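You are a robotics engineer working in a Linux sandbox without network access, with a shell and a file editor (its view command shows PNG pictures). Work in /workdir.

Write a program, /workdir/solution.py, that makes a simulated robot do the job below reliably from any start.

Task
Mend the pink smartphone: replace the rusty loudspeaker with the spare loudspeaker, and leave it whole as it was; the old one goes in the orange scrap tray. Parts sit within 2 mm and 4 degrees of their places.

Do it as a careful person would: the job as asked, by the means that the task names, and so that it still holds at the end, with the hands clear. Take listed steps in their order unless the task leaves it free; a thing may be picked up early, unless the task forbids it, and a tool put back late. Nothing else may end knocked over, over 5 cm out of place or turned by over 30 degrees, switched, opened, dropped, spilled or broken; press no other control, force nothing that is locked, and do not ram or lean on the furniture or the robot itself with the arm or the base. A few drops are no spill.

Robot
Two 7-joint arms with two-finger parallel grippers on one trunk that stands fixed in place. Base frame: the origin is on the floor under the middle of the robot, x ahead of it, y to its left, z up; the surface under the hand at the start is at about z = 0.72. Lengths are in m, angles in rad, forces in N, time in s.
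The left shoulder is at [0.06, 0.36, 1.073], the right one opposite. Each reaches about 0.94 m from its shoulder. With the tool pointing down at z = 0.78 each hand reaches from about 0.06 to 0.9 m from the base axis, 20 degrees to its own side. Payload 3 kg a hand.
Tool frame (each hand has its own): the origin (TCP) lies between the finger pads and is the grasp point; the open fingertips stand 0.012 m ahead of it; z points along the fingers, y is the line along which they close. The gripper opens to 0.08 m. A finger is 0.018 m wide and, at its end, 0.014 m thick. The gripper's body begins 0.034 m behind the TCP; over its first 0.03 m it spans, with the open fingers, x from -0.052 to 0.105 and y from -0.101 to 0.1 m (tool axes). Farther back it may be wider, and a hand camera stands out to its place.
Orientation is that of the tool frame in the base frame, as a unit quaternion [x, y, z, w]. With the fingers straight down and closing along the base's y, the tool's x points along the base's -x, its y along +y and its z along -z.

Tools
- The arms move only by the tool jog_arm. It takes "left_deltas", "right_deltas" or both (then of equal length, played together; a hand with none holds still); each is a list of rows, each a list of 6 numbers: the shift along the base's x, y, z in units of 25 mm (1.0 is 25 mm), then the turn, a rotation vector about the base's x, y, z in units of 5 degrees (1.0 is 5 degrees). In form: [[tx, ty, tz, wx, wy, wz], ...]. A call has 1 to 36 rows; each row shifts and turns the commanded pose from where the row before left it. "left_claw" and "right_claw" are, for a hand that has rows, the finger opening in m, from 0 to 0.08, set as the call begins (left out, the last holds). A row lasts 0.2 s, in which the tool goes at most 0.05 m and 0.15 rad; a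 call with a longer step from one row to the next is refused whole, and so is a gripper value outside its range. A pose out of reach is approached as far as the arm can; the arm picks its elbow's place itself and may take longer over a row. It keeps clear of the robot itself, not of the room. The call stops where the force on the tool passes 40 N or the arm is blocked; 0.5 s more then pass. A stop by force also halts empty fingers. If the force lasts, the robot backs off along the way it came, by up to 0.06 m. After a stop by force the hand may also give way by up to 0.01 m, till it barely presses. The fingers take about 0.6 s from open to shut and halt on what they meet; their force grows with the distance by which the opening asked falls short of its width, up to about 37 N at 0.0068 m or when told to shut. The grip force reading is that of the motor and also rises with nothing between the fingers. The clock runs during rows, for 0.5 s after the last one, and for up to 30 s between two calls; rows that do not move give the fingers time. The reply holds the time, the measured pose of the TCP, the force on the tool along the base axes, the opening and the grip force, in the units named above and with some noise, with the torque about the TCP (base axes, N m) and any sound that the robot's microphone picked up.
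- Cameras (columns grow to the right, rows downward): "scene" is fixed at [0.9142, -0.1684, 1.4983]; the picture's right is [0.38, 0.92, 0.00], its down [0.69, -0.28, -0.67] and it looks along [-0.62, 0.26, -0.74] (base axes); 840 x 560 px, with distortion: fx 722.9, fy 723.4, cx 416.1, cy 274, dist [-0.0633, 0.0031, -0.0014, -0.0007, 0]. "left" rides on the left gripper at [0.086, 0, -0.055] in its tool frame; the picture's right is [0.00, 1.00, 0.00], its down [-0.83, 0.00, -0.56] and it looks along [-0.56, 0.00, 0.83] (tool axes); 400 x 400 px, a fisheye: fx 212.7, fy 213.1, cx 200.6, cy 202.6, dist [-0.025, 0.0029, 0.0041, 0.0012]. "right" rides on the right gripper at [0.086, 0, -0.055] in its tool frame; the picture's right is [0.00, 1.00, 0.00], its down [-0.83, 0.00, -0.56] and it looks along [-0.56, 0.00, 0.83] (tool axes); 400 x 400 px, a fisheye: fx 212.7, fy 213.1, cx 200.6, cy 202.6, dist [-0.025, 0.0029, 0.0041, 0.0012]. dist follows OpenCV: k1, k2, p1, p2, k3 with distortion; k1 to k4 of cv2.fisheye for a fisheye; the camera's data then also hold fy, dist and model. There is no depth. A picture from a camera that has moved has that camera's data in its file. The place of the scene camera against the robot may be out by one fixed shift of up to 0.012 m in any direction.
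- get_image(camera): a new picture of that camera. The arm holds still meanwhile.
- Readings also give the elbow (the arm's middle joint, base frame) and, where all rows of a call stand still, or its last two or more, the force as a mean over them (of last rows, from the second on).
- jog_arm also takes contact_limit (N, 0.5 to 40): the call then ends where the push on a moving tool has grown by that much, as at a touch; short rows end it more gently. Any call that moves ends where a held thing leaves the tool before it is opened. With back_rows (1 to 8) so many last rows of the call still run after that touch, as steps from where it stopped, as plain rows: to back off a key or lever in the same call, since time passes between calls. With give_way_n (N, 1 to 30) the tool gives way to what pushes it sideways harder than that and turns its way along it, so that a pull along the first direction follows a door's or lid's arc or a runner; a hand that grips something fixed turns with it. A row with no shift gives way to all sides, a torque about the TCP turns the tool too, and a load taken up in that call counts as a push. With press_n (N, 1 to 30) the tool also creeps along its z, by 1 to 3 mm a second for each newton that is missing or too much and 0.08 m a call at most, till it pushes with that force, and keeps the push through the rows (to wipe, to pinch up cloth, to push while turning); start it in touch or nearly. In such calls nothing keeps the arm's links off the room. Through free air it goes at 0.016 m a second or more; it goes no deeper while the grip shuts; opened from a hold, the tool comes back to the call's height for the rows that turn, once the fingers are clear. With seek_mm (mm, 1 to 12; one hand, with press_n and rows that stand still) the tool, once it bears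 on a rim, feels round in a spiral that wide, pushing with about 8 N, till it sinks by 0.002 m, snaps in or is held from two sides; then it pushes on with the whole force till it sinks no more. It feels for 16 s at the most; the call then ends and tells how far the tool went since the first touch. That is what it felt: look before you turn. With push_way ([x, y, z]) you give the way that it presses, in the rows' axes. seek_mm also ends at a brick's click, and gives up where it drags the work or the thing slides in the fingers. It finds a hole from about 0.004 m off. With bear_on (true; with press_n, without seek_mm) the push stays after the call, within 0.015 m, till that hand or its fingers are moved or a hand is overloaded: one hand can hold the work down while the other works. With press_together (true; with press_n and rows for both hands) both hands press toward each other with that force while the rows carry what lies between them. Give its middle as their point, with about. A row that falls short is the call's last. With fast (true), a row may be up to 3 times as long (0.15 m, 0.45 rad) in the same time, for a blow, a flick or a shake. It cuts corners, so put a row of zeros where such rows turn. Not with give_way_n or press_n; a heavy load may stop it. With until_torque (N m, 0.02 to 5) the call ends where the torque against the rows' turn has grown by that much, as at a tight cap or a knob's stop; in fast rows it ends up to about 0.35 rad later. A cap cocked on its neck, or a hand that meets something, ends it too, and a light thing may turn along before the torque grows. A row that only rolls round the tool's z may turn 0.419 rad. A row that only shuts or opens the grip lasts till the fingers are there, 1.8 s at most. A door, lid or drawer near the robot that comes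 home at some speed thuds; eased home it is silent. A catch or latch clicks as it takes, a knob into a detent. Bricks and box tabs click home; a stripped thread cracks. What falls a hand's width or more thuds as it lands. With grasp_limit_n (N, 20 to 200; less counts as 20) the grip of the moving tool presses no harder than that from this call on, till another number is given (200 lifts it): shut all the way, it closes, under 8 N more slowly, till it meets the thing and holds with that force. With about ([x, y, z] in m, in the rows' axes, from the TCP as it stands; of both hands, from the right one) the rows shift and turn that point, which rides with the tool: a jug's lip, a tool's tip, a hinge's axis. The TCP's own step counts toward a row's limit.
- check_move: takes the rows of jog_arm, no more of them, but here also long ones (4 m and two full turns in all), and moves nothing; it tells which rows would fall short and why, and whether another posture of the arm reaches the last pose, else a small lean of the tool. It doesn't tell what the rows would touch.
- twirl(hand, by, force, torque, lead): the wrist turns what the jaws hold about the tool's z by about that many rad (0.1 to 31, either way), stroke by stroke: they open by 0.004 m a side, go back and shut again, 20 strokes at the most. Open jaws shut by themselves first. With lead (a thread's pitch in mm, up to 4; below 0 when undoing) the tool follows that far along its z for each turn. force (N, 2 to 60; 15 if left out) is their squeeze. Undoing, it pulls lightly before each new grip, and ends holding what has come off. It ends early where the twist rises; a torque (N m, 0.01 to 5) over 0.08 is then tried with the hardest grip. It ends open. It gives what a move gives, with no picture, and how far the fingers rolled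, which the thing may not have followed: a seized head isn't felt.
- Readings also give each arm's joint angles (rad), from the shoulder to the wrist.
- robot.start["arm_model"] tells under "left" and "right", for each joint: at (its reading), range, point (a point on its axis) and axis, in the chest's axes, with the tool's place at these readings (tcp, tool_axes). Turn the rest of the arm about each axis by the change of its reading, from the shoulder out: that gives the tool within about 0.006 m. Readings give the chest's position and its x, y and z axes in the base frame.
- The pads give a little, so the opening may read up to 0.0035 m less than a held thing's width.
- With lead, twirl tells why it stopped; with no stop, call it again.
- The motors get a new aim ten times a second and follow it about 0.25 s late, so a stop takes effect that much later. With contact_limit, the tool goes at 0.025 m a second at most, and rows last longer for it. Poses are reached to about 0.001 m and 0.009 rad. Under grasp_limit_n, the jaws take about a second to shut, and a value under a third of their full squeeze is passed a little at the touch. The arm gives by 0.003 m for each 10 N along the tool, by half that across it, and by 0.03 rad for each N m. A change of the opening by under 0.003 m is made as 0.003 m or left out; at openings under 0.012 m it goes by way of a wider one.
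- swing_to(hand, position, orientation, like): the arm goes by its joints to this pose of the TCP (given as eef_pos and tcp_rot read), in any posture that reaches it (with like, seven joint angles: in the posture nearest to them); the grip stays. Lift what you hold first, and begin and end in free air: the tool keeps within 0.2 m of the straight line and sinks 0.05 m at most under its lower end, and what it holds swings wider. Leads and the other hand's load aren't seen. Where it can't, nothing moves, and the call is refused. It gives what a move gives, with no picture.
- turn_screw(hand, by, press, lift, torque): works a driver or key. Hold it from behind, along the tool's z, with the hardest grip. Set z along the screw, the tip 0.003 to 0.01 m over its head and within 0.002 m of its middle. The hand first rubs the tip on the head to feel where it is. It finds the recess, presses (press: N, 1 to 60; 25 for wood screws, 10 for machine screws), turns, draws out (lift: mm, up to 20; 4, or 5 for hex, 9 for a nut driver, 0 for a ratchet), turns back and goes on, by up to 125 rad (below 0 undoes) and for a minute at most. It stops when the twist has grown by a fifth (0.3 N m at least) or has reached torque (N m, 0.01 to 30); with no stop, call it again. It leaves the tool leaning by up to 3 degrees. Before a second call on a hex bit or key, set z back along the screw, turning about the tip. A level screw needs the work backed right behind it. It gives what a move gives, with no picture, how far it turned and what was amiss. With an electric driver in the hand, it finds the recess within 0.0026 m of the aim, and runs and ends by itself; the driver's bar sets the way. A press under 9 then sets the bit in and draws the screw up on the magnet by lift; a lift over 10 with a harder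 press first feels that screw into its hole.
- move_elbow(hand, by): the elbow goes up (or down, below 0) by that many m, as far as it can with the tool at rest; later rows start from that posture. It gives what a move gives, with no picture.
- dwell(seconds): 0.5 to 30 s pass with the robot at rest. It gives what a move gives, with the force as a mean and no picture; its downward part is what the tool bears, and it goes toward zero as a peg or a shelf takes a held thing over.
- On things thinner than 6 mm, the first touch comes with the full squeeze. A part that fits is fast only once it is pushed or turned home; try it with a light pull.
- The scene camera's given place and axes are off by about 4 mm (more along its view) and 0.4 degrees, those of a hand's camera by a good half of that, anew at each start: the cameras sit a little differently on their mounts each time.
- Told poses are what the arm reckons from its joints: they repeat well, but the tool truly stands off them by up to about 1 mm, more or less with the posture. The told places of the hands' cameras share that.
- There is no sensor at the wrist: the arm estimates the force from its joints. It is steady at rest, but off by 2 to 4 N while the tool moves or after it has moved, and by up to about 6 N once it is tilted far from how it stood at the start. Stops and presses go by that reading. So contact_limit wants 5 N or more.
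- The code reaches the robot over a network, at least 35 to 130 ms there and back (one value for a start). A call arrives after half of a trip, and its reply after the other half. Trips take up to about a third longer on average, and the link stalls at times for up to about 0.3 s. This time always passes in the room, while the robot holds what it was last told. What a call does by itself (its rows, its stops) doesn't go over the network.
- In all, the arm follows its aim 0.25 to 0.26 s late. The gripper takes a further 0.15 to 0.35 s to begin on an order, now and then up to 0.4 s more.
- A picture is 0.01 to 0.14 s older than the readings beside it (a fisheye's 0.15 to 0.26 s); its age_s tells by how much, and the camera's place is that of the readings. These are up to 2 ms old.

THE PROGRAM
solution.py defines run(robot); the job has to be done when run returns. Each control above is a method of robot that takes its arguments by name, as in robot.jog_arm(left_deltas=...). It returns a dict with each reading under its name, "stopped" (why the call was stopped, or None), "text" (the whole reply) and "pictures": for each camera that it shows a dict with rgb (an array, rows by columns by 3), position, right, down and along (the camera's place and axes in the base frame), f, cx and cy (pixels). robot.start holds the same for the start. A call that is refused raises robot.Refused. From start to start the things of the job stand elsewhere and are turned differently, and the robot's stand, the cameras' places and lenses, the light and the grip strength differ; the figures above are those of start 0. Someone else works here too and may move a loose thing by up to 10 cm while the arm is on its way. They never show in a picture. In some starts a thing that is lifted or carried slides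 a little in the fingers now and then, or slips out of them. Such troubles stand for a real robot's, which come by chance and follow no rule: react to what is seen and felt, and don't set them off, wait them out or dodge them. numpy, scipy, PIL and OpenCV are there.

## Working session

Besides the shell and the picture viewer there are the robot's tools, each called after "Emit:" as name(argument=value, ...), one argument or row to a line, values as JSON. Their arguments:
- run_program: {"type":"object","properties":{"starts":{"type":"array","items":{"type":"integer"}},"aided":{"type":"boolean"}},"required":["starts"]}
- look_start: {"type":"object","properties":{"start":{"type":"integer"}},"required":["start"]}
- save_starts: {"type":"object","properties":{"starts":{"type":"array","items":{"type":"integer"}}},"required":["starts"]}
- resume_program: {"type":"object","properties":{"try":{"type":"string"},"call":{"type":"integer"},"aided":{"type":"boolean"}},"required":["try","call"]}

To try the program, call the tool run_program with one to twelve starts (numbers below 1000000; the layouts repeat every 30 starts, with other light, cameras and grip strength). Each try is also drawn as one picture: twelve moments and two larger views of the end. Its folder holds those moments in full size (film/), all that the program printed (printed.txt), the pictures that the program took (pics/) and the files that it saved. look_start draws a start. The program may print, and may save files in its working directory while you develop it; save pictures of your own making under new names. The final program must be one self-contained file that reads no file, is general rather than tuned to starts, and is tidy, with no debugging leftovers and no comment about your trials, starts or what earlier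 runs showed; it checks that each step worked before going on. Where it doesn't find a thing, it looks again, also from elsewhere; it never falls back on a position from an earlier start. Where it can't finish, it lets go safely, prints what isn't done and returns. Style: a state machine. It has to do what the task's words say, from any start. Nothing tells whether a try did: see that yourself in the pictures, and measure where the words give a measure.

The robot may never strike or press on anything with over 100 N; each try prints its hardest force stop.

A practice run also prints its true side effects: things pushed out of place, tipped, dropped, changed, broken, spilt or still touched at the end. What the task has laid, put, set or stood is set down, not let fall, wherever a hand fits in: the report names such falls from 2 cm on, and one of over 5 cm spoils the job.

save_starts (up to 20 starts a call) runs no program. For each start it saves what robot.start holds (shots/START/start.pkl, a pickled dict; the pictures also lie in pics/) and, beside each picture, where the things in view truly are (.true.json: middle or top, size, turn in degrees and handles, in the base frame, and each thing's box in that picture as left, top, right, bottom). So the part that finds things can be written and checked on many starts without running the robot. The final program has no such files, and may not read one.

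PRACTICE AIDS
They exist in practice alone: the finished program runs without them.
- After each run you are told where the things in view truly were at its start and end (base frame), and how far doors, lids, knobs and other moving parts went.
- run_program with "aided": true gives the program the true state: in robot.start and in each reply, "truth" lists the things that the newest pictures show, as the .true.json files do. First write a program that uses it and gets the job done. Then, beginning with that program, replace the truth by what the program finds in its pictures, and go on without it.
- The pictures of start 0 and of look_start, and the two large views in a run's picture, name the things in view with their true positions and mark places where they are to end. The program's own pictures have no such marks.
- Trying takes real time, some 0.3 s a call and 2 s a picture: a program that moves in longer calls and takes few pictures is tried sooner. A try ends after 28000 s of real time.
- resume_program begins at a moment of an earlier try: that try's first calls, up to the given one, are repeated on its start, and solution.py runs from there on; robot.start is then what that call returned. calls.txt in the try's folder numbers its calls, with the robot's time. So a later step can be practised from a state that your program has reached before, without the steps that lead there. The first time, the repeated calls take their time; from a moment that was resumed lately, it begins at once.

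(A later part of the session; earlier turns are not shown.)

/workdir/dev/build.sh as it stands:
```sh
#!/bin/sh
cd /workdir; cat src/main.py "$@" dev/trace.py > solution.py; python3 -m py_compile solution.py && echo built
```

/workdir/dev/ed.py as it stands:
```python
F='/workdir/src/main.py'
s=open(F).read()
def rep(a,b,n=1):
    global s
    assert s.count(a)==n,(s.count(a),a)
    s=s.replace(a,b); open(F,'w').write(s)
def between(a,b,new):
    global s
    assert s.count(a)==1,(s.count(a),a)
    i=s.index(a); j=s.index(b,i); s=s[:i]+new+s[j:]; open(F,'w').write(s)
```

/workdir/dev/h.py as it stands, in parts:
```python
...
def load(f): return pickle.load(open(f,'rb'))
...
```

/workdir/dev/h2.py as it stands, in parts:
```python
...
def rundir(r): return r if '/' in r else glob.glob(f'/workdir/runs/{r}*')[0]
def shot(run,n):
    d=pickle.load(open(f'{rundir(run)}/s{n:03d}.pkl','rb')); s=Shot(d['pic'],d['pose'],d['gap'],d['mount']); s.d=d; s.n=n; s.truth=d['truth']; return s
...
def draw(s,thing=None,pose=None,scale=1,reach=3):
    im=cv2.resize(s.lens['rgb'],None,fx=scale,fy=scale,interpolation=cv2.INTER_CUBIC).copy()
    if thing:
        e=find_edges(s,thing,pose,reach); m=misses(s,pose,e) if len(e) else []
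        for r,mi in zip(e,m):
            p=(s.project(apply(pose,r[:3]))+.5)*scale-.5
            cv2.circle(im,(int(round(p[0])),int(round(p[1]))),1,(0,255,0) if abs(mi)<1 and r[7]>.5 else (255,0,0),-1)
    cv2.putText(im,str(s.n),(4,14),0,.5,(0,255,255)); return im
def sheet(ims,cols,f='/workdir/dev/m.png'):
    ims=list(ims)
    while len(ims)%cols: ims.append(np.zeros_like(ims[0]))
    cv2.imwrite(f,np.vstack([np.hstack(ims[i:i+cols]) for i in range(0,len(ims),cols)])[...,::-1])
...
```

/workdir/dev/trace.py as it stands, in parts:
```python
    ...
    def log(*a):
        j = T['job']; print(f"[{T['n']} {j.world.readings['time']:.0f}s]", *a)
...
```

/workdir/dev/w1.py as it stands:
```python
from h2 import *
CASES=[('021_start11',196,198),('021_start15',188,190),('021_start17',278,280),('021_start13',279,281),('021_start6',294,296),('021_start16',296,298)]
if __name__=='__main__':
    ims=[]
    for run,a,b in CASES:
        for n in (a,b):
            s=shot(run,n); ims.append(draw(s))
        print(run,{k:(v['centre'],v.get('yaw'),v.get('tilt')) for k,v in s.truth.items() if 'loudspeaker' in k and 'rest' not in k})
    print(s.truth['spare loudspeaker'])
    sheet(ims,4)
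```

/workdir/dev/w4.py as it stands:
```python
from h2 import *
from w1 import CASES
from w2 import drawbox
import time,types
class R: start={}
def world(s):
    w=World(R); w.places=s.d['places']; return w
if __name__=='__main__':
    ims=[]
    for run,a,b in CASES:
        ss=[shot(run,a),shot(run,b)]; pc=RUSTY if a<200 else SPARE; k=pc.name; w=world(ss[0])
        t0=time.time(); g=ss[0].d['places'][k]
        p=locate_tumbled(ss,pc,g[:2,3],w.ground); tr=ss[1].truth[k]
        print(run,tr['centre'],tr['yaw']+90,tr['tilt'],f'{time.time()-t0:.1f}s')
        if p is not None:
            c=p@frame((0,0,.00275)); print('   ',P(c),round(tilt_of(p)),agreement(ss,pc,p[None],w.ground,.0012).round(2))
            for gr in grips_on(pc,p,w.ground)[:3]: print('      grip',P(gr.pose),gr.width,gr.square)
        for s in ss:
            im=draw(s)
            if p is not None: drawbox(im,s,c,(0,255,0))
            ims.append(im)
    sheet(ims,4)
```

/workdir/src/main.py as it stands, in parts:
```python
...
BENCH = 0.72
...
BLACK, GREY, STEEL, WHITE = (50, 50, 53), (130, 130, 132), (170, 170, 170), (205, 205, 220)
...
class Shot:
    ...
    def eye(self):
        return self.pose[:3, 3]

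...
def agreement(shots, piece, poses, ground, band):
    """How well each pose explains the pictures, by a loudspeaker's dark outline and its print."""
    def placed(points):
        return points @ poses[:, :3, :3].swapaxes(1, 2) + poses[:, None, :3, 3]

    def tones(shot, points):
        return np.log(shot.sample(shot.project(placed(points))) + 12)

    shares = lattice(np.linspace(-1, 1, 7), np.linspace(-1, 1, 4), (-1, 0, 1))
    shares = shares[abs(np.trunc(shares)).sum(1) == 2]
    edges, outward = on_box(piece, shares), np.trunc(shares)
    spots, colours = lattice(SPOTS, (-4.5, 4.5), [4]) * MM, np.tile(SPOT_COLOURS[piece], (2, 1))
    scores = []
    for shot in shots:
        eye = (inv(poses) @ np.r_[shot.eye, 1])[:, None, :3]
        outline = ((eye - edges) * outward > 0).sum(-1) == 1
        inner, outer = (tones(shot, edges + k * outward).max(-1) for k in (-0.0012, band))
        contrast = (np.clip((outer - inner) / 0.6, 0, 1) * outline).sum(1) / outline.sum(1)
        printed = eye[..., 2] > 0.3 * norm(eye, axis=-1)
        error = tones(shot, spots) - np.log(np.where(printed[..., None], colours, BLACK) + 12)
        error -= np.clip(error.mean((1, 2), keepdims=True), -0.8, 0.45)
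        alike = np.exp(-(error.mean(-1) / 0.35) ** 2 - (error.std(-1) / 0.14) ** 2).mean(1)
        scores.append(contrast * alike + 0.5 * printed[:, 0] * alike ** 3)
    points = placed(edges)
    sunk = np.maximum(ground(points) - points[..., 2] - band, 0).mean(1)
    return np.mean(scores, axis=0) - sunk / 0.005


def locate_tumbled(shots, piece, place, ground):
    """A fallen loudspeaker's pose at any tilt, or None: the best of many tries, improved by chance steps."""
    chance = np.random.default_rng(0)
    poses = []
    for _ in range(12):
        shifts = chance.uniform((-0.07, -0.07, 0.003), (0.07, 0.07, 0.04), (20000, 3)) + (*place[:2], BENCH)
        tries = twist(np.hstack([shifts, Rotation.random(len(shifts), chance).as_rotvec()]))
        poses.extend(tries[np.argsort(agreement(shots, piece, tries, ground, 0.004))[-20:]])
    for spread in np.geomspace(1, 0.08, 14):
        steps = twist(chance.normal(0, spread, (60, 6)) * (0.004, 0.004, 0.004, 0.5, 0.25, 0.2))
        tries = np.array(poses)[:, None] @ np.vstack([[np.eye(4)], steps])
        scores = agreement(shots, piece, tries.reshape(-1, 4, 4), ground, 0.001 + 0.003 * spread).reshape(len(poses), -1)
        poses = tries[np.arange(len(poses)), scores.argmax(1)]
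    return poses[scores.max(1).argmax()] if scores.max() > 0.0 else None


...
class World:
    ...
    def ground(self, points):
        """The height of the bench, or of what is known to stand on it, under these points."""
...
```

View /workdir/dev/m.png

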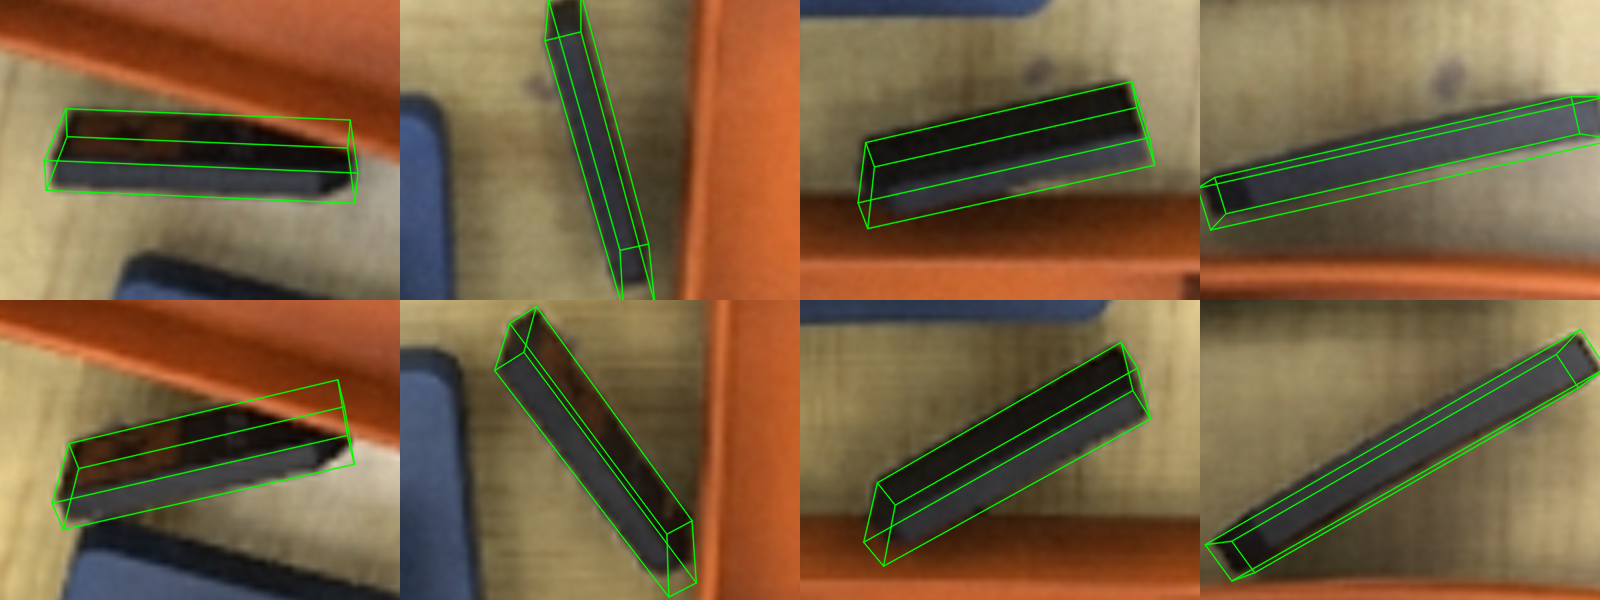

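```bash
cd /workdir/dev; python3 - <<'E'
from ed import *
between("        printed = eye[..., 2] > 0.3","def locate_tumbled(",'''        printed = eye[..., 2:] > 0.3 * norm(eye, axis=-1, keepdims=True)
        error = tones(shot, spots) - np.log(np.where(printed, colours, BLACK) + 12)
        light = np.where(printed, error.mean((1, 2), keepdims=True), error.mean(2, keepdims=True))
        error -= np.clip(light, -0.8, 0.45)
        alike = np.exp(-(error.mean(-1) / 0.35) ** 2 - (error.std(-1) / 0.14) ** 2).mean(1)
        scores.append(contrast * alike + 0.5 * printed.ravel() * alike ** 3)
    points = placed(edges)
    sunk = np.maximum(ground(points) - points[..., 2] - band, 0).mean(1)
    too_high = np.maximum(points[..., 2].mean(1) - BENCH - 0.032, 0)
    return np.mean(scores, axis=0) - (sunk + too_high) / 0.005


''')
rep("(0.07, 0.07, 0.04), (20000, 3))","(0.07, 0.07, 0.032), (20000, 3))")
E
OMP_NUM_THREADS=1 python3 w5.py
```

```text
023_start13 284 spare rest (-78.1 -152.1 11.5|11.0 19.7 167.1) 0.53 [0.26 0.81 0.51 0.55] true [-122. -245.    3.]
023_start13 340 spare bay (92.4 -96.9 19.4|-11.4 27.3 -76.1) 0.44 [0.42 0.49 0.09 0.75] true [-128.  -45.    3.]
023_start13 156 rusty pcb (24.4 60.3 33.3|3.7 45.1 158.3) 0.30 [0.4  0.42 0.07 0.29] true [-40. 166.   7.]
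023_start13 228 spare chg (102.3 -110.4 7.5|-90.6 -1.2 -59.7) 0.57 [0.64 0.57 0.62 0.44] true [ -50. -135.    3.]
023_start6 283 spare bay (28.5 -23.5 27.8|-100.1 -16.5 -60.8) 0.47 [ 0.73 -0.03  0.48  0.72] true [ -16. -154.    3.]
023_start13 156 rusty board (135.0 202.1 11.9|-117.7 -18.6 -142.1) 0.44 [0.31 0.42 0.34 0.71] true [-40. 166.   7.]
023_start13 205 spare true (-50.1 -133.9 4.6|-27.5 0.2 178.1) 0.84 [0.82 0.97 0.89 0.69] true [ -50. -135.    3.]
023_start6 152 rusty true (-27.1 120.2 10.9|-146.6 5.0 -83.2) 0.52 [0.34 0.7  0.21 0.82] true [-26. 118.  10.]
023_start6 261 spare true (-15.7 -153.2 4.5|-48.2 0.1 179.1) 0.74 [0.95 0.99 0.99 0.04] true [ -16. -154.    3.]
023_start16 188 rusty true (-33.9 116.5 9.1|14.2 -0.8 -93.2) 0.68 [0.58 0.77 0.58 0.78] true [-34. 120.  10.]
023_start17 150 rusty true (-66.9 64.7 5.3|-130.6 -0.4 173.8) 0.91 [0.95 0.96 0.88 0.86] true [-67.  66.   3.]
021_start17 278 spare true (-44.4 -55.9 17.8|-0.6 -46.4 0.2) 1.04 [1.06 1.02] true [-45. -56.  20.]
021_start13 279 spare true (-23.4 -113.9 9.7|60.4 -20.1 -8.1) 1.18 [1.25 1.12] true [ -24. -114.   11.]
```

```bash
cd /workdir/dev; python3 - <<'E'
from ed import *
rep("if scores.max() > 0.0 else None","if scores.max() > 0.45 else None")
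E
cd ..; sed -i "s/^_inject(.*/_inject({'lay the cover down': 1, 'scrap the rusty one': 1, 'bring the spare': 1, 'bring the cover': 1})\nTAIL = 1/" dev/inject.py; dev/build.sh dev/inject.py
```

```text
built
```

Emit:
run_program(
  starts=[13,6,16,18,19],
  aided=true,
)

```text
start 13: the program ran to its end; ended at 1138 s after 607 calls; force stops 1, the hardest at 40 N; side effects: none; picture: runs/024_start13/film.png
truly, at the start (base frame, m): spare loudspeaker middle [0.475, -0.28, 0.731], turned -103.0 degrees; pink back cover middle [0.55, -0.13, 0.758], turned -90.0 degrees; orange scrap tray top [0.52, 0.05, 0.724], turned -90.0 degrees; orange scrap tray middle [0.52, 0.05, 0.732], turned -90.0 degrees; battery charger plug middle [0.71, -0.508, 0.805], turned -180.0 degrees; repair ticket middle [0.562, -0.395, 0.748], turned -90.0 degrees; charge key middle [0.666, -0.325, 0.742], slid to -0.0 (shut 0.0, open 0.002); phone holder middle [0.55, -0.13, 0.74], turned -90.0 degrees; battery charger cord middle [0.722, -0.436, 0.732]; loudspeaker rest middle [0.475, -0.28, 0.724], turned -103.0 degrees; black circuit board middle [0.7, 0.085, 0.721], turned 82.0 degrees; battery charger middle [0.705, -0.28, 0.732], turned -90.0 degrees; gold glass back middle [0.705, -0.05, 0.728], turned -180.0 degrees; gold phone middle [0.705, -0.05, 0.723], turned -180.0 degrees; red phone middle [0.715, 0.25, 0.724], turned 98.0 degrees; hot plate power key middle [0.855, -0.333, 0.753], slid to -0.0 (shut 0.0, open 0.002)
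truly, at the end (base frame, m): pink back cover middle [0.549, -0.13, 0.758], turned -91.0 degrees; rusty loudspeaker middle [0.519, 0.052, 0.727], turned 90.0 degrees; orange scrap tray top [0.52, 0.05, 0.724], turned -90.0 degrees; repair ticket middle [0.562, -0.395, 0.748], turned -90.0 degrees; battery charger plug middle [0.71, -0.508, 0.805], turned -180.0 degrees; loudspeaker rest middle [0.475, -0.28, 0.724], turned -103.0 degrees; charge key middle [0.666, -0.325, 0.742], slid to -0.0 (shut 0.0, open 0.002); battery charger cord middle [0.722, -0.436, 0.732]; teal phone middle [0.715, 0.36, 0.724], turned 86.0 degrees; battery charger middle [0.705, -0.28, 0.732], turned -90.0 degrees; red phone middle [0.715, 0.25, 0.724], turned 98.0 degrees
truly, parts that move: charge key slides from 0 (shut) to 2 (open) mm: -0 at the start, -0 to -0 on the way, -0 at the end; hot plate power key slides from 0 (shut) to 2 (open) mm: -0 at the start, -0 to -0 on the way, -0 at the end; heat dial turns from 0 (shut) to 270 (open) degrees: 0 at the start, 0 to 0 on the way, 0 at the end; flat phone battery lead turns from -10 (shut) to 170 (open) degrees: -0.1 at the start, -0.1 to -0.1 on the way, -0.1 at the end; alcohol pump dish slides from 0 (shut) to 4 (open) mm: -0 at the start, -0 to -0 on the way, -0 at the end; charger spring pin slides from 0 (shut) to 1 (open) mm: -0 at the start, -0 to -0 on the way, -0 at the end
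Done: the spare is in, the cover is on and the rusty loudspeaker lies in the tray.

start 6: the program ran to its end; ended at 541 s after 396 calls; force stops 0; side effects: none; picture: runs/024_start6/film.png
truly, at the start (base frame, m): spare loudspeaker middle [0.349, -0.099, 0.731], turned -95.0 degrees; pink back cover middle [0.4, 0.07, 0.758], turned -90.0 degrees; orange scrap tray top [0.37, 0.25, 0.724], turned -90.0 degrees; battery charger plug middle [0.56, -0.308, 0.805], turned -180.0 degrees; phone hot plate plug middle [0.79, -0.308, 0.805], turned -180.0 degrees; battery charger cord middle [0.572, -0.236, 0.732]; heat dial middle [0.698, -0.075, 0.75], turned to 0.0 degrees (shut 0.0, open 270.0); charge key middle [0.516, -0.125, 0.742], slid to -0.0 (shut 0.0, open 0.002); black circuit board middle [0.55, 0.285, 0.721], turned 82.0 degrees; battery charger middle [0.555, -0.08, 0.732], turned -90.0 degrees; red phone middle [0.565, 0.45, 0.724], turned 98.0 degrees; phone hot plate cord middle [0.792, -0.24, 0.732]; phone hot plate middle [0.775, -0.05, 0.756], turned -90.0 degrees; repair ticket middle [0.412, -0.195, 0.748], turned -90.0 degrees; orange scrap tray middle [0.37, 0.25, 0.732], turned -90.0 degrees; alcohol pump dish middle [0.7, 0.135, 0.805], slid to -0.0 (shut 0.0, open 0.004)
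truly, at the end (base frame, m): pink back cover middle [0.4, 0.07, 0.758], turned -90.0 degrees; rusty loudspeaker middle [0.369, 0.251, 0.727], turned -90.0 degrees; orange scrap tray top [0.37, 0.25, 0.724], turned -90.0 degrees; red phone middle [0.565, 0.45, 0.724], turned 98.0 degrees; teal phone middle [0.565, 0.56, 0.724], turned 86.0 degrees; battery charger plug middle [0.56, -0.308, 0.805], turned -180.0 degrees; black circuit board middle [0.55, 0.285, 0.721], turned 82.0 degrees; microfibre cloth middle [0.546, 0.723, 0.723], its own corners [[0.615, 0.656, 0.723], [0.611, 0.786, 0.725], [0.481, 0.787, 0.723], [0.485, 0.658, 0.723]], 100% lying open; orange scrap tray middle [0.37, 0.25, 0.732], turned -90.0 degrees; steel screw dish middle [0.735, 0.495, 0.728], turned 90.0 degrees; battery charger cord middle [0.572, -0.236, 0.732]; repair ticket middle [0.412, -0.195, 0.748], turned -90.0 degrees; gold glass back middle [0.555, 0.15, 0.728], turned -180.0 degrees; gold phone middle [0.555, 0.15, 0.723], turned -180.0 degrees; charge key middle [0.516, -0.125, 0.742], slid to -0.0 (shut 0.0, open 0.002)
truly, parts that move: heat dial turns from 0 (shut) to 270 (open) degrees: 0 at the start, 0 to 0 on the way, 0 at the end; charge key slides from 0 (shut) to 2 (open) mm: -0 at the start, -0 to -0 on the way, -0 at the end; alcohol pump dish slides from 0 (shut) to 4 (open) mm: -0 at the start, -0 to -0 on the way, -0 at the end; flat phone battery lead turns from -10 (shut) to 170 (open) degrees: -0.1 at the start, -0.1 to -0.1 on the way, -0.1 at the end; new phone battery pull tab turns from -9 (shut) to 180 (open) degrees: -9 at the start, -9 to -9 on the way, -9 at the end; hot plate power key slides from 0 (shut) to 2 (open) mm: -0 at the start,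 -0 to -0 on the way, -0 at the end; charger spring pin slides from 0 (shut) to 1 (open) mm: -0 at the start, -0 to -0 on the way, -0 at the end
Done: the spare is in, the cover is on and the rusty loudspeaker lies in the tray.

start 16: the program ran to its end; ended at 1127 s after 647 calls; force stops 0; side effects: none; picture: runs/024_start16/film.png
truly, at the start (base frame, m): spare loudspeaker middle [0.44, -0.121, 0.731], turned -74.0 degrees; pink back cover middle [0.5, 0.02, 0.758], turned -90.0 degrees; orange scrap tray top [0.47, 0.2, 0.724], turned -90.0 degrees; battery charger plug middle [0.66, -0.358, 0.805], turned -180.0 degrees; charge key middle [0.616, -0.175, 0.742], slid to -0.0 (shut 0.0, open 0.002); repair ticket middle [0.512, -0.245, 0.748], turned -90.0 degrees; battery charger cord middle [0.672, -0.286, 0.732]; battery charger middle [0.655, -0.13, 0.732], turned -90.0 degrees; orange scrap tray middle [0.47, 0.2, 0.732], turned -90.0 degrees; black circuit board middle [0.65, 0.235, 0.721], turned 82.0 degrees; gold glass back middle [0.655, 0.1, 0.728], turned -180.0 degrees; gold phone middle [0.655, 0.1, 0.723], turned -180.0 degrees; loudspeaker rest middle [0.44, -0.121, 0.724], turned -74.0 degrees; heat dial middle [0.798, -0.125, 0.75], turned to 0.0 degrees (shut 0.0, open 270.0); phone holder middle [0.5, 0.02, 0.74], turned -90.0 degrees; alcohol pump dish middle [0.8, 0.085, 0.805], slid to -0.0 (shut 0.0, open 0.004)
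truly, at the end (base frame, m): pink back cover middle [0.5, 0.02, 0.758], turned -90.0 degrees; rusty loudspeaker middle [0.469, 0.201, 0.727], turned -90.0 degrees; orange scrap tray top [0.47, 0.2, 0.724], turned -90.0 degrees; battery charger plug middle [0.66, -0.358, 0.805], turned -180.0 degrees; red phone middle [0.665, 0.4, 0.724], turned 98.0 degrees; repair ticket middle [0.512, -0.245, 0.748], turned -90.0 degrees; orange scrap tray middle [0.47, 0.2, 0.732], turned -90.0 degrees; battery charger cord middle [0.672, -0.286, 0.732]; black circuit board middle [0.65, 0.235, 0.721], turned 82.0 degrees; charge key middle [0.616, -0.175, 0.742], slid to -0.0 (shut 0.0, open 0.002)
truly, parts that move: charge key slides from 0 (shut) to 2 (open) mm: -0 at the start, -0 to -0 on the way, -0 at the end; heat dial turns from 0 (shut) to 270 (open) degrees: 0 at the start, 0 to 0 on the way, 0 at the end; alcohol pump dish slides from 0 (shut) to 4 (open) mm: -0 at the start, -0 to -0 on the way, -0 at the end; flat phone battery lead turns from -10 (shut) to 170 (open) degrees: -0.1 at the start, -0.1 to -0.1 on the way, -0.1 at the end; hot plate power key slides from 0 (shut) to 2 (open) mm: -0 at the start, -0 to -0 on the way, -0 at the end; charger spring pin slides from 0 (shut) to 1 (open) mm: -0 at the start, -0 to -0 on the way, -0 at the end
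Done: the spare is in, the cover is on and the rusty loudspeaker lies in the tray.

start 18: the program ran to its end; ended at 908 s after 574 calls; force stops 2, the hardest at 40 N; side effects: none; picture: runs/024_start18/film.png
truly, at the start (base frame, m): spare loudspeaker middle [0.302, -0.023, 0.731], turned -59.0 degrees; pink back cover middle [0.4, 0.02, 0.758], turned -90.0 degrees; orange scrap tray top [0.37, 0.2, 0.724], turned -90.0 degrees; battery charger plug middle [0.56, -0.358, 0.805], turned -180.0 degrees; phone hot plate plug middle [0.79, -0.358, 0.805], turned -180.0 degrees; heat dial middle [0.698, -0.125, 0.75], turned to 0.0 degrees (shut 0.0, open 270.0); battery charger cord middle [0.572, -0.286, 0.732]; charge key middle [0.516, -0.175, 0.742], slid to -0.0 (shut 0.0, open 0.002); battery charger middle [0.555, -0.13, 0.732], turned -90.0 degrees; phone hot plate middle [0.775, -0.1, 0.756], turned -90.0 degrees; phone hot plate cord middle [0.792, -0.289, 0.732]; flat phone battery lead middle [0.651, -0.058, 0.723], turned to -0.1 degrees (shut -10.0, open 170.0); black circuit board middle [0.55, 0.235, 0.721], turned 82.0 degrees; repair ticket middle [0.412, -0.245, 0.748], turned -90.0 degrees; red phone middle [0.565, 0.4, 0.724], turned 98.0 degrees; orange scrap tray middle [0.37, 0.2, 0.732], turned -90.0 degrees
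truly, at the end (base frame, m): spare loudspeaker middle [0.337, -0.016, 0.723], turned -35.0 degrees; pink back cover middle [0.4, 0.341, 0.724], turned -90.0 degrees; rusty loudspeaker middle [0.371, 0.182, 0.727], turned 102.0 degrees; orange scrap tray top [0.37, 0.2, 0.724], turned -90.0 degrees; battery charger plug middle [0.56, -0.358, 0.805], turned -180.0 degrees; teal phone middle [0.565, 0.51, 0.724], turned 86.0 degrees; red phone middle [0.565, 0.4, 0.724], turned 98.0 degrees; battery charger cord middle [0.572, -0.286, 0.732]; repair ticket middle [0.412, -0.245, 0.748], turned -90.0 degrees; steel screw dish middle [0.735, 0.445, 0.728], turned 90.0 degrees; black circuit board middle [0.55, 0.235, 0.721], turned 82.0 degrees; orange scrap tray middle [0.37, 0.2, 0.732], turned -90.0 degrees; charge key middle [0.516, -0.175, 0.742], slid to -0.0 (shut 0.0, open 0.002); wipes box middle [0.748, 0.245, 0.761], turned 133.0 degrees
truly, parts that move: heat dial turns from 0 (shut) to 270 (open) degrees: 0 at the start, 0 to 0 on the way, 0 at the end; charge key slides from 0 (shut) to 2 (open) mm: -0 at the start, -0 to -0 on the way, -0 at the end; flat phone battery lead turns from -10 (shut) to 170 (open) degrees: -0.1 at the start, -0.1 to -0.1 on the way, -0.1 at the end; alcohol pump dish slides from 0 (shut) to 4 (open) mm: -0 at the start, -0 to -0 on the way, -0 at the end; new phone battery pull tab turns from -9 (shut) to 180 (open) degrees: -9 at the start, -9 to -9 on the way, -9 at the end; hot plate power key slides from 0 (shut) to 2 (open) mm: -0 at the start, -0 to -0 on the way, -0 at the end; charger spring pin slides from 0 (shut) to 1 (open) mm: -0 at the start, -0 to -0 on the way, -0 at the end
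Not done: 'measure for the spare' and the steps after it.

start 19: the program ran to its end; ended at 724 s after 453 calls; force stops 1, the hardest at 40 N; side effects: none; picture: runs/024_start19/film.png
truly, at the start (base frame, m): spare loudspeaker middle [0.479, -0.176, 0.731], turned -111.0 degrees; pink back cover middle [0.45, -0.03, 0.758], turned -90.0 degrees; orange scrap tray top [0.42, 0.15, 0.724], turned -90.0 degrees; battery charger plug middle [0.61, -0.408, 0.805], turned -180.0 degrees; battery charger cord middle [0.622, -0.336, 0.732]; repair ticket middle [0.462, -0.295, 0.748], turned -90.0 degrees; black circuit board middle [0.6, 0.185, 0.721], turned 82.0 degrees; charge key middle [0.566, -0.225, 0.742], slid to -0.0 (shut 0.0, open 0.002); orange scrap tray middle [0.42, 0.15, 0.732], turned -90.0 degrees; phone hot plate plug middle [0.84, -0.408, 0.805], turned -180.0 degrees; gold glass back middle [0.605, 0.05, 0.728], turned -180.0 degrees; red phone middle [0.615, 0.35, 0.724], turned 98.0 degrees; battery charger middle [0.605, -0.18, 0.732], turned -90.0 degrees; gold phone middle [0.605, 0.05, 0.723], turned -180.0 degrees; alcohol pump dish middle [0.75, 0.035, 0.805], slid to -0.0 (shut 0.0, open 0.004); loudspeaker rest middle [0.479, -0.176, 0.724], turned -111.0 degrees
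truly, at the end (base frame, m): pink back cover middle [0.45, -0.03, 0.758], turned -90.0 degrees; rusty loudspeaker middle [0.42, 0.151, 0.727], turned -90.0 degrees; orange scrap tray top [0.42, 0.15, 0.724], turned -90.0 degrees; teal phone middle [0.615, 0.46, 0.724], turned 86.0 degrees; repair ticket middle [0.462, -0.295, 0.748], turned -90.0 degrees; microfibre cloth middle [0.596, 0.623, 0.723], its own corners [[0.664, 0.556, 0.723], [0.66, 0.686, 0.725], [0.531, 0.687, 0.723], [0.535, 0.558, 0.723]], 100% lying open; red phone middle [0.615, 0.35, 0.724], turned 98.0 degrees; battery charger cord middle [0.622, -0.336, 0.732]; charge key middle [0.566, -0.225, 0.742], slid to -0.0 (shut 0.0, open 0.002); loudspeaker rest middle [0.479, -0.176, 0.724], turned -111.0 degrees; new phone battery middle [0.731, 0.68, 0.722], turned -180.0 degrees; white back cover middle [0.785, 0.535, 0.722], turned 94.0 degrees; orange scrap tray middle [0.42, 0.15, 0.732], turned -90.0 degrees; battery charger middle [0.605, -0.18, 0.732], turned -90.0 degrees; steel screw dish middle [0.785, 0.395, 0.728], turned 90.0 degrees; black circuit board middle [0.6, 0.185, 0.721], turned 82.0 degrees
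truly, parts that move: charge key slides from 0 (shut) to 2 (open) mm: -0 at the start, -0 to -0 on the way, -0 at the end; alcohol pump dish slides from 0 (shut) to 4 (open) mm: -0 at the start, -0 to -0 on the way, -0 at the end; heat dial turns from 0 (shut) to 270 (open) degrees: 0 at the start, 0 to 0 on the way, 0 at the end; flat phone battery lead turns from -10 (shut) to 170 (open) degrees: -0.1 at the start, -0.1 to -0.1 on the way, -0.1 at the end; new phone battery pull tab turns from -9 (shut) to 180 (open) degrees: -9 at the start, -9 to -9 on the way, -9 at the end; hot plate power key slides from 0 (shut) to 2 (open) mm: -0 at the start, -0 to -0 on the way, -0 at the end; charger spring pin slides from 0 (shut) to 1 (open) mm: -0 at the start, -0 to -0 on the way, -0 at the end
Done: the spare is in, the cover is on and the rusty loudspeaker lies in the tray.
```

```bash
cd /workdir; cat > dev/sum.sh <<'E'
#!/bin/sh
# usage: sum.sh run_dir [max lines] [start pattern]
sed -n "/${3:-DROP\|slipped}/,\$p" /workdir/runs/$1/log.txt | grep -v " fit \| align \| lower \| push \|== \|left the tool\|slipped out\|heard\|does not lie on its seat\|squarely\|changed by as much" | sed 's/loudspeaker//; s/  */ /g; s/\[[0-9, ]*\] (/(/; s/take \(.*\) (.*) grip/take \1/; s/jog_arm.*stopped in/stop/' | cut -c1-140 | head -${2:-30}
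E
dev/sum.sh 024_start18 22 "take rusty"; echo; dev/sum.sh 024_start13 24 "DROP in 'bring the spare"; echo;  dev/sum.sh 024_start16 16 "DROP in 'bring the spare"
```

```text
[141 205s] take rusty (399.6 -30.4 768.5|90.1 0.0 0.0) 0.05 True truth [0.4, -0.03, 0.757] 0.0 t0
 DROP in 'scrap the rusty one' at [-22. 122. 46.]
[192 276s] tumbled rusty (370.4 182.5 726.3|-167.1 0.0 -175.9) t176 0.93 truth [0.371, 0.182, 0.727] 192.0 t180
[209 328s] take spare (301.8 -22.3 740.4|121.6 0.0 0.0) 0.05 True truth [0.302, -0.023, 0.731] 31.0 t0
 DROP in 'bring the spare' at [-38. -46. 46.]
[243 373s] spot (-128.0 -156.0 0.0|0.0 0.0 0.0)
[248 381s] take spare (326.3 -30.3 733.5|55.2 0.0 0.0) 0.02 False truth [0.337, -0.016, 0.723] 55.0 t0
pick up the spare: something is in the fingers' way at the spare 
[273 421s] spot (-128.0 -156.0 0.0|0.0 0.0 0.0)
[278 429s] take spare (321.6 -37.8 733.5|55.2 0.0 0.0) 0.02 False truth [0.337, -0.016, 0.723] 55.0 t0
pick up the spare: something is in the fingers' way at the spare 
[303 469s] spot (-128.0 -156.0 0.0|-0.0 0.0 0.0)
[308 477s] take spare (326.3 -30.4 733.5|55.1 0.0 0.0) 0.02 False truth [0.337, -0.016, 0.723] 55.0 t0
[313 489s] ! stop row 13 (right hand): the force on the tool passed its limit at 40 N (the readings are from after the stop); the commanded 
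pick up the spare: something is in the fingers' way at the spare 
[333 518s] spot (-128.0 -156.0 0.0|0.0 0.0 0.0)
[338 526s] take spare (321.8 -37.9 734.5|55.2 0.0 0.0) 0.02 False truth [0.337, -0.016, 0.723] 55.0 t0
pick up the spare: something is in the fingers' way at the spare 
[363 566s] spot (-128.0 -156.0 0.0|0.0 0.0 0.0)
[368 574s] take spare (326.3 -30.3 733.5|55.4 0.0 0.0) 0.02 False truth [0.337, -0.016, 0.723] 55.0 t0
pick up the spare: something is in the fingers' way at the spare 
[395 617s] spot (-128.0 -156.0 0.0|0.0 0.0 0.0)

 DROP in 'bring the spare' at [-32. -92. 47.]
[300 536s] tumbled spare (475.6 -233.3 722.0|94.7 -1.0 -178.7) t178 0.94 truth [0.476, -0.235, 0.723] 95.0 t180
[322 594s] tumbled spare (456.2 -141.1 722.9|97.9 0.3 177.1) t177 0.95 truth [0.456, -0.142, 0.723] 99.0 t180
[325 629s] spot (-128.0 -252.0 0.0|0.0 0.0 0.0)
[343 652s] tumbled spare (455.9 -140.7 722.8|99.3 1.7 -179.5) t178 0.97 truth [0.456, -0.142, 0.723] 99.0 t180
[343 652s] take spare (455.9 -140.7 733.8|9.3 0.0 0.0) 0.05 False truth [0.456, -0.142, 0.723] 99.0 t180
[380 744s] tumbled spare (419.9 -380.1 722.0|178.1 0.6 -178.4) t178 0.97 truth [0.42, -0.381, 0.723] 179.0 t180
[398 799s] tumbled spare (419.9 -379.8 723.0|178.4 1.1 -177.1) t177 0.97 truth [0.42, -0.381, 0.723] 179.0 t180
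[398 799s] take spare (419.8 -385.0 736.5|88.4 -35.0 0.0) 0.05 False truth [0.42, -0.381, 0.723] 179.0 t180
[435 888s] tumbled spare (419.4 -383.3 729.0|0.9 -0.5 91.5) t92 0.82 truth [0.42, -0.384, 0.73] -89.0 t90
[440 921s] take spare (419.6 -383.8 734.5|93.7 0.0 0.0) 0.05 False truth [0.42, -0.384, 0.73] -89.0 t90
[468 962s] take spare (421.2 -380.2 734.5|83.1 0.0 0.0) 0.05 True truth [0.421, -0.381, 0.723] -7.0 t0
[492 992s] ! stop row 1 (right hand): the force on the tool passed its limit at 40 N (the readings are from after the stop); the commanded p
[540 1051s] take back cover (550.3 190.7 734.5|-89.7 0.0 0.0) 0.06 True truth [0.55, 0.191, 0.724] 0.0 t0
 DROP in 'bring the cover' at [ 0. 106. 46.]
[566 1086s] take back cover (546.5 -45.0 765.3|-90.8 0.0 0.0) 0.06 True truth [0.546, -0.044, 0.755] -1.0 t7
Done: the spare is in, the cover is on and the rusty lies in the tray.

 DROP in 'bring the spare' at [ -39. -111. 46.]
[274 391s] tumbled spare (471.5 -111.7 727.4|-159.1 -8.6 175.0) t170 0.76 truth [0.472, -0.111, 0.728] 202.0 t168
[297 451s] tumbled spare (472.3 -111.2 726.1|21.8 8.7 167.1) t164 0.85 truth [0.472, -0.111, 0.728] 202.0 t168
[300 486s] spot (-128.0 -248.0 0.0|-0.0 0.0 0.0)
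[318 515s] tumbled spare (471.9 -111.6 726.5|-158.9 -9.9 -166.7) t163 0.86 truth [0.472, -0.111, 0.728] 202.0 t168
[318 515s] take spare (462.6 -112.7 739.7|23.5 0.0 -13.1) 0.02 False truth [0.472, -0.111, 0.728] 202.0 t168
[354 604s] tumbled spare (374.0 -230.9 721.9|-89.5 0.5 -179.0) t179 0.95 truth [0.374, -0.23, 0.723] -89.0 t180
[372 658s] tumbled spare (373.9 -230.7 722.7|91.1 -1.3 179.8) t179 0.95 truth [0.374, -0.23, 0.723] -89.0 t180
[372 658s] take spare (368.7 -230.8 736.5|1.1 -35.0 0.0) 0.05 False truth [0.374, -0.23, 0.723] -89.0 t180
[409 752s] tumbled spare (374.4 -231.9 729.2|-179.9 1.3 -88.6) t89 0.80 truth [0.373, -0.231, 0.73] 126.0 t90
[414 786s] take spare (373.4 -231.8 734.5|89.2 0.0 0.0) 0.05 False truth [0.373, -0.231, 0.73] 126.0 t90
[442 828s] take spare (372.4 -227.1 734.5|85.8 0.0 0.0) 0.05 True truth [0.372, -0.227, 0.723] 176.0 t0
line up the spare: the phone is no longer where it was
[468 871s] spot (-128.0 -248.0 0.0|0.0 0.0 0.0)
[473 878s] take spare (494.9 -45.5 769.0|103.3 0.0 0.0) 0.05 False truth [0.495, -0.045, 0.758] 13.0 t12
[496 914s] take spare (373.2 -229.3 734.5|91.5 0.0 0.0) 0.05 True truth [0.373, -0.229, 0.723] 1.0 t0
```

```bash
cd /workdir; sed -n '/^\[442 .*take spare/,/^\[468/p' runs/024_start16/log.txt | cut -c1-200 | head -24; cd dev; python3 - <<'E'
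from h2 import *
ns=sorted(int(f[-7:-4]) for f in glob.glob(rundir('024_start16')+'/s*.pkl')); ns=[n for n in ns if 440<n<462]
sheet([draw(shot('024_start16',n)) for n in ns[:4]],4); print(ns)
E
```

```text
[442 828s]   take spare loudspeaker (372.4 -227.1 720.0|175.8 0.0 0.0) grip (372.4 -227.1 734.5|85.8 0.0 0.0) 0.05 True  truth [0.372, -0.227, 0.723] 176.0 t0
[444 831s]   fit spare loudspeaker [444] 015 (371.9 -227.9 720.0|175.5 0.0 0.0) d (0.4 0.7 0.0|-0.3 0.0 0.0) q=1.00 truth [0.372, -0.227, 0.723] 176.0 t0 
[447 836s]    right align (372.0 -228.1 780.4|85.6 0.2 0.2) err (-0.2 -0.1 0.4|0.1 0.2 0.2) F [-0.2, 1.3, 1.3] gap 0.0588  
[448 839s]    right lower (372.2 -228.6 734.0|85.6 0.2 0.2) err (-0.7 -0.3 -0.5|0.1 0.2 0.2) F [0.2, 2.3, 0.7] gap 0.0588 -0.0004999999999999449 
[449 841s] == bring the spare cpu 264
[451 848s] == line up the spare cpu 264
[452 848s]   fit phone [452] 015 (500.4 19.6 720.0|0.1 0.0 0.0) d (0.0 -0.0 0.0|-0.0 0.0 0.0) q=0.00 truth [0.499, 0.342, 0.724] 0.0 t0 
line up the spare: the phone is no longer where it was
[453 849s]    ! jog_arm ['right_deltas'] ['stopped in row 3 (right hand): the held thing left the tool; the commanded pose is now the measured one']
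letting go: the spare loudspeaker slipped out of the fingers
[454 850s] == measure for the spare cpu 264
[460 859s]   fit phone [458, 460] 015 (500.4 19.3 720.0|0.1 0.0 0.0) d (-0.0 8.7 0.0|0.1 0.0 0.0) q=0.99 truth [0.499, 0.342, 0.724] 0.0 t0 
[460 859s] == look at the spare cpu 264
[465 864s]   fit spare loudspeaker [463, 465] 012345 (494.9 -44.8 754.6|12.8 -2.6 14.2) d (0.3 0.6 0.6|-3.2 -2.6 14.2) q=1.00 truth [0.495, -0.045, 0.758] 13.0 t12 
[465 864s]   fit spare loudspeaker [463, 465] 012345 (494.9 -44.8 754.6|12.7 -2.6 14.2) d (0.0 0.0 0.0|-0.0 0.0 0.1) q=1.00 truth [0.495, -0.045, 0.758] 13.0 t12 
look at the spare: the spare loudspeaker cannot be gripped squarely as it lies
[465 864s] == find room to right the spare cpu 266
[468 871s]   spot (-128.0 -248.0 0.0|0.0 0.0 0.0)
[442, 444, 452, 458, 460]
```

View /workdir/dev/m.png

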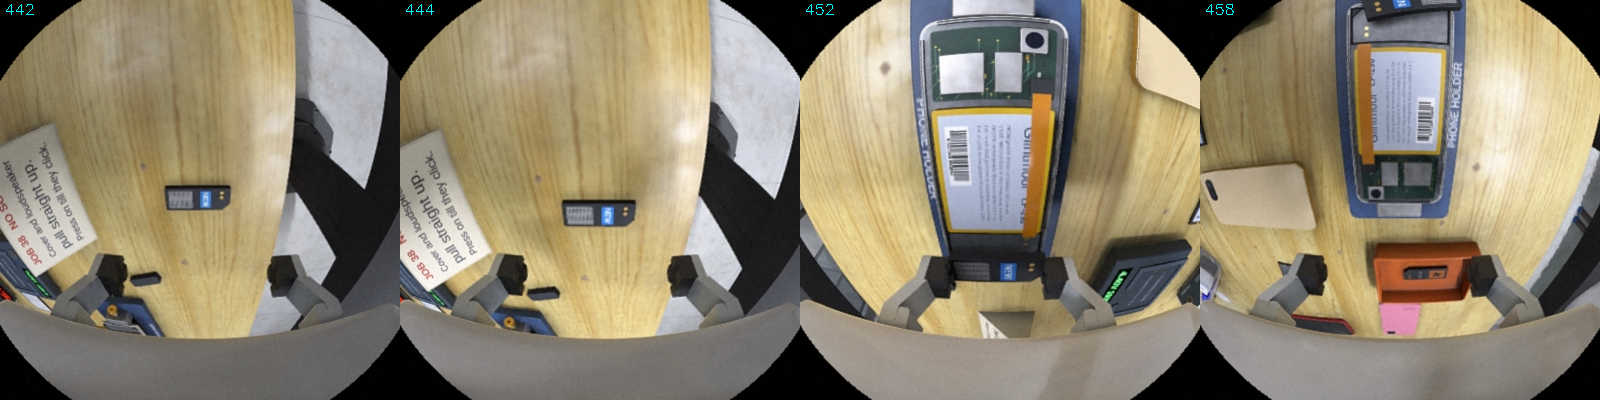

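```bash
cd /workdir; python3 - <<'E'
import pickle
s=pickle.load(open('shots/6/start.pkl','rb'))
for h in ('left','right'):
    m=s['arm_model'][h]; js=m['joints'] if isinstance(m,dict) and 'joints' in m else m
    print(h,[j['range'] for j in js] if isinstance(js,list) else {k:v for k,v in m.items() if k=='range'})
E
grep -h " push " runs/020_start{2,9,10,14}/log.txt | awk '{print $3,$5,$6,$7}{sub(/.*\[/,"[");print}' | paste - - | cut -c1-110 | awk 'NR%2==1' | head -14; sed -n 1,40p dev/base.py | head -50
```

```text
left {'range': [[-2.86234, 2.86234], [-1.72788, 1.72788], [-2.86234, 2.86234], [0.10472, 3.03687], [-2.86234, 2.86234], [-0.57596, 3.12414], [-3.64774, 2.07694]]}
right {'range': [[-2.86234, 2.86234], [-1.72788, 1.72788], [-2.86234, 2.86234], [0.10472, 3.03687], [-2.86234, 2.86234], [-0.57596, 3.12414], [-3.64774, 2.07694]]}
right (500.2 -149.4 748.8|90.0	[-0.3  0.6  0.6  2.4 -0.   0.1 -1.4]
right (499.2 -129.6 768.3|91.0	[ 0.2  0.5  0.2  2.4 -0.3  0.3 -0.9]
left (500.0 -80.5 769.3|-89.9	[-0.   1.   0.8  1.8 -1.   0.8 -0.2]
left (550.8 11.6 748.4|-90.2	[-0.5  1.3  1.   2.  -1.3  0.6 -0.3]
right (550.1 -81.2 771.8|90.3	[-0.5  1.1  1.1  2.  -1.3  0.9 -0.3]
right (550.4 -150.4 749.0|89.9	[-0.8  1.1  0.9  2.2 -1.2  0.5 -0.6]
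right (550.2 -130.4 769.0|89.7	[-0.6  0.9  1.   2.1 -1.2  0.8 -0.4]
left (549.7 -81.5 768.6|-90.2	[-0.   1.1  0.9  1.7 -1.   0.9 -0.3]
left (450.3 13.6 748.3|-90.1	[-0.6  1.2  1.   2.2 -1.6  0.6 -0. ]
left (450.1 -30.3 768.6|-89.8	[-0.3  1.1  1.1  2.1 -1.4  1.   0. ]
import numpy as np, pickle, cv2
from scipy.spatial.transform import Rotation as Rot
np.set_printoptions(suppress=True)
DOWN=np.diag([-1.,1.,-1.])
def down(yaw_deg, pitch=0):
    return Rot.from_euler('z',yaw_deg,degrees=True).as_matrix()@Rot.from_euler('y',pitch,degrees=True).as_matrix()@DOWN
class X:
    def __init__(s,robot):
        s.r=robot; s.last=robot.start; s.n=0; s.truth={}; s.up(robot.start)
    def up(s,rep):
        if 'left_eef_pos' in rep or 'right_eef_pos' in rep:
            s.last={**s.last,**rep}
        for t in rep.get('truth',[]) or []:
            if isinstance(t,dict) and 'centre' in t: s.truth[t['name']]=t
        return rep
    def pose(s,h):
        return np.array(s.last[h+'_eef_pos']),Rot.from_quat(s.last[h+'_tcp_rot']).as_matrix()
    def show(s,h,tag,rep):
        p,R=s.pose(h)
        e=Rot.from_matrix(R@DOWN.T).as_euler('ZYX',degrees=True)
        extra=[l for l in rep['text'].split('\n') if not l.startswith(("left joints","right joints",'left_','right_','chest','time'))]
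        print(f"{tag:14s} t={s.last['time']:.1f} p={p} e={e.round(2)} F={s.last[h+'_force']} T={s.last[h+'_torque']} gap={s.last[h+'_finger_gap']} g={s.last[h+'_gripper_force']} stop={rep['stopped']} {extra}")
    def move(s,h,pos,R=None,step=0.04,turn=0.14,tag='move',hold=0,**kw):
        p,R0=s.pose(h)
        if R is None: R=R0
        d=np.array(pos)-p; w=Rot.from_matrix(R@R0.T).as_rotvec()
        n=max(1,int(np.ceil(max(np.linalg.norm(d)/step,np.linalg.norm(w)/turn))))
        row=list(d/n/0.025)+list(np.degrees(w)/n/5)
        rows=[row]*n+[[0]*6]*hold
        while rows:
            rep=s.up(s.r.jog_arm(**{h+'_deltas':rows[:36]},**kw)); rows=rows[36:]
            if rep['stopped']: break
        s.show(h,tag,rep); return rep
    def rows(s,h,rows,tag='rows',**kw):
        rep=s.up(s.r.jog_arm(**{h+'_deltas':rows},**kw)); s.show(h,tag,rep); return rep
    def claw(s,h,g,n=4,**kw):
        return s.rows(h,[[0]*6]*n,tag='claw',**{h+'_claw':g},**kw)
    def pic(s,c,tag):
        rep=s.up(s.r.get_image(camera=c)); P=rep['pictures'][c]
        pickle.dump(dict(pic=P,last={k:v for k,v in s.last.items() if k not in('pictures','arm_model')},truth=rep.get('truth')),open(f'{tag}.pkl','wb'))
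```

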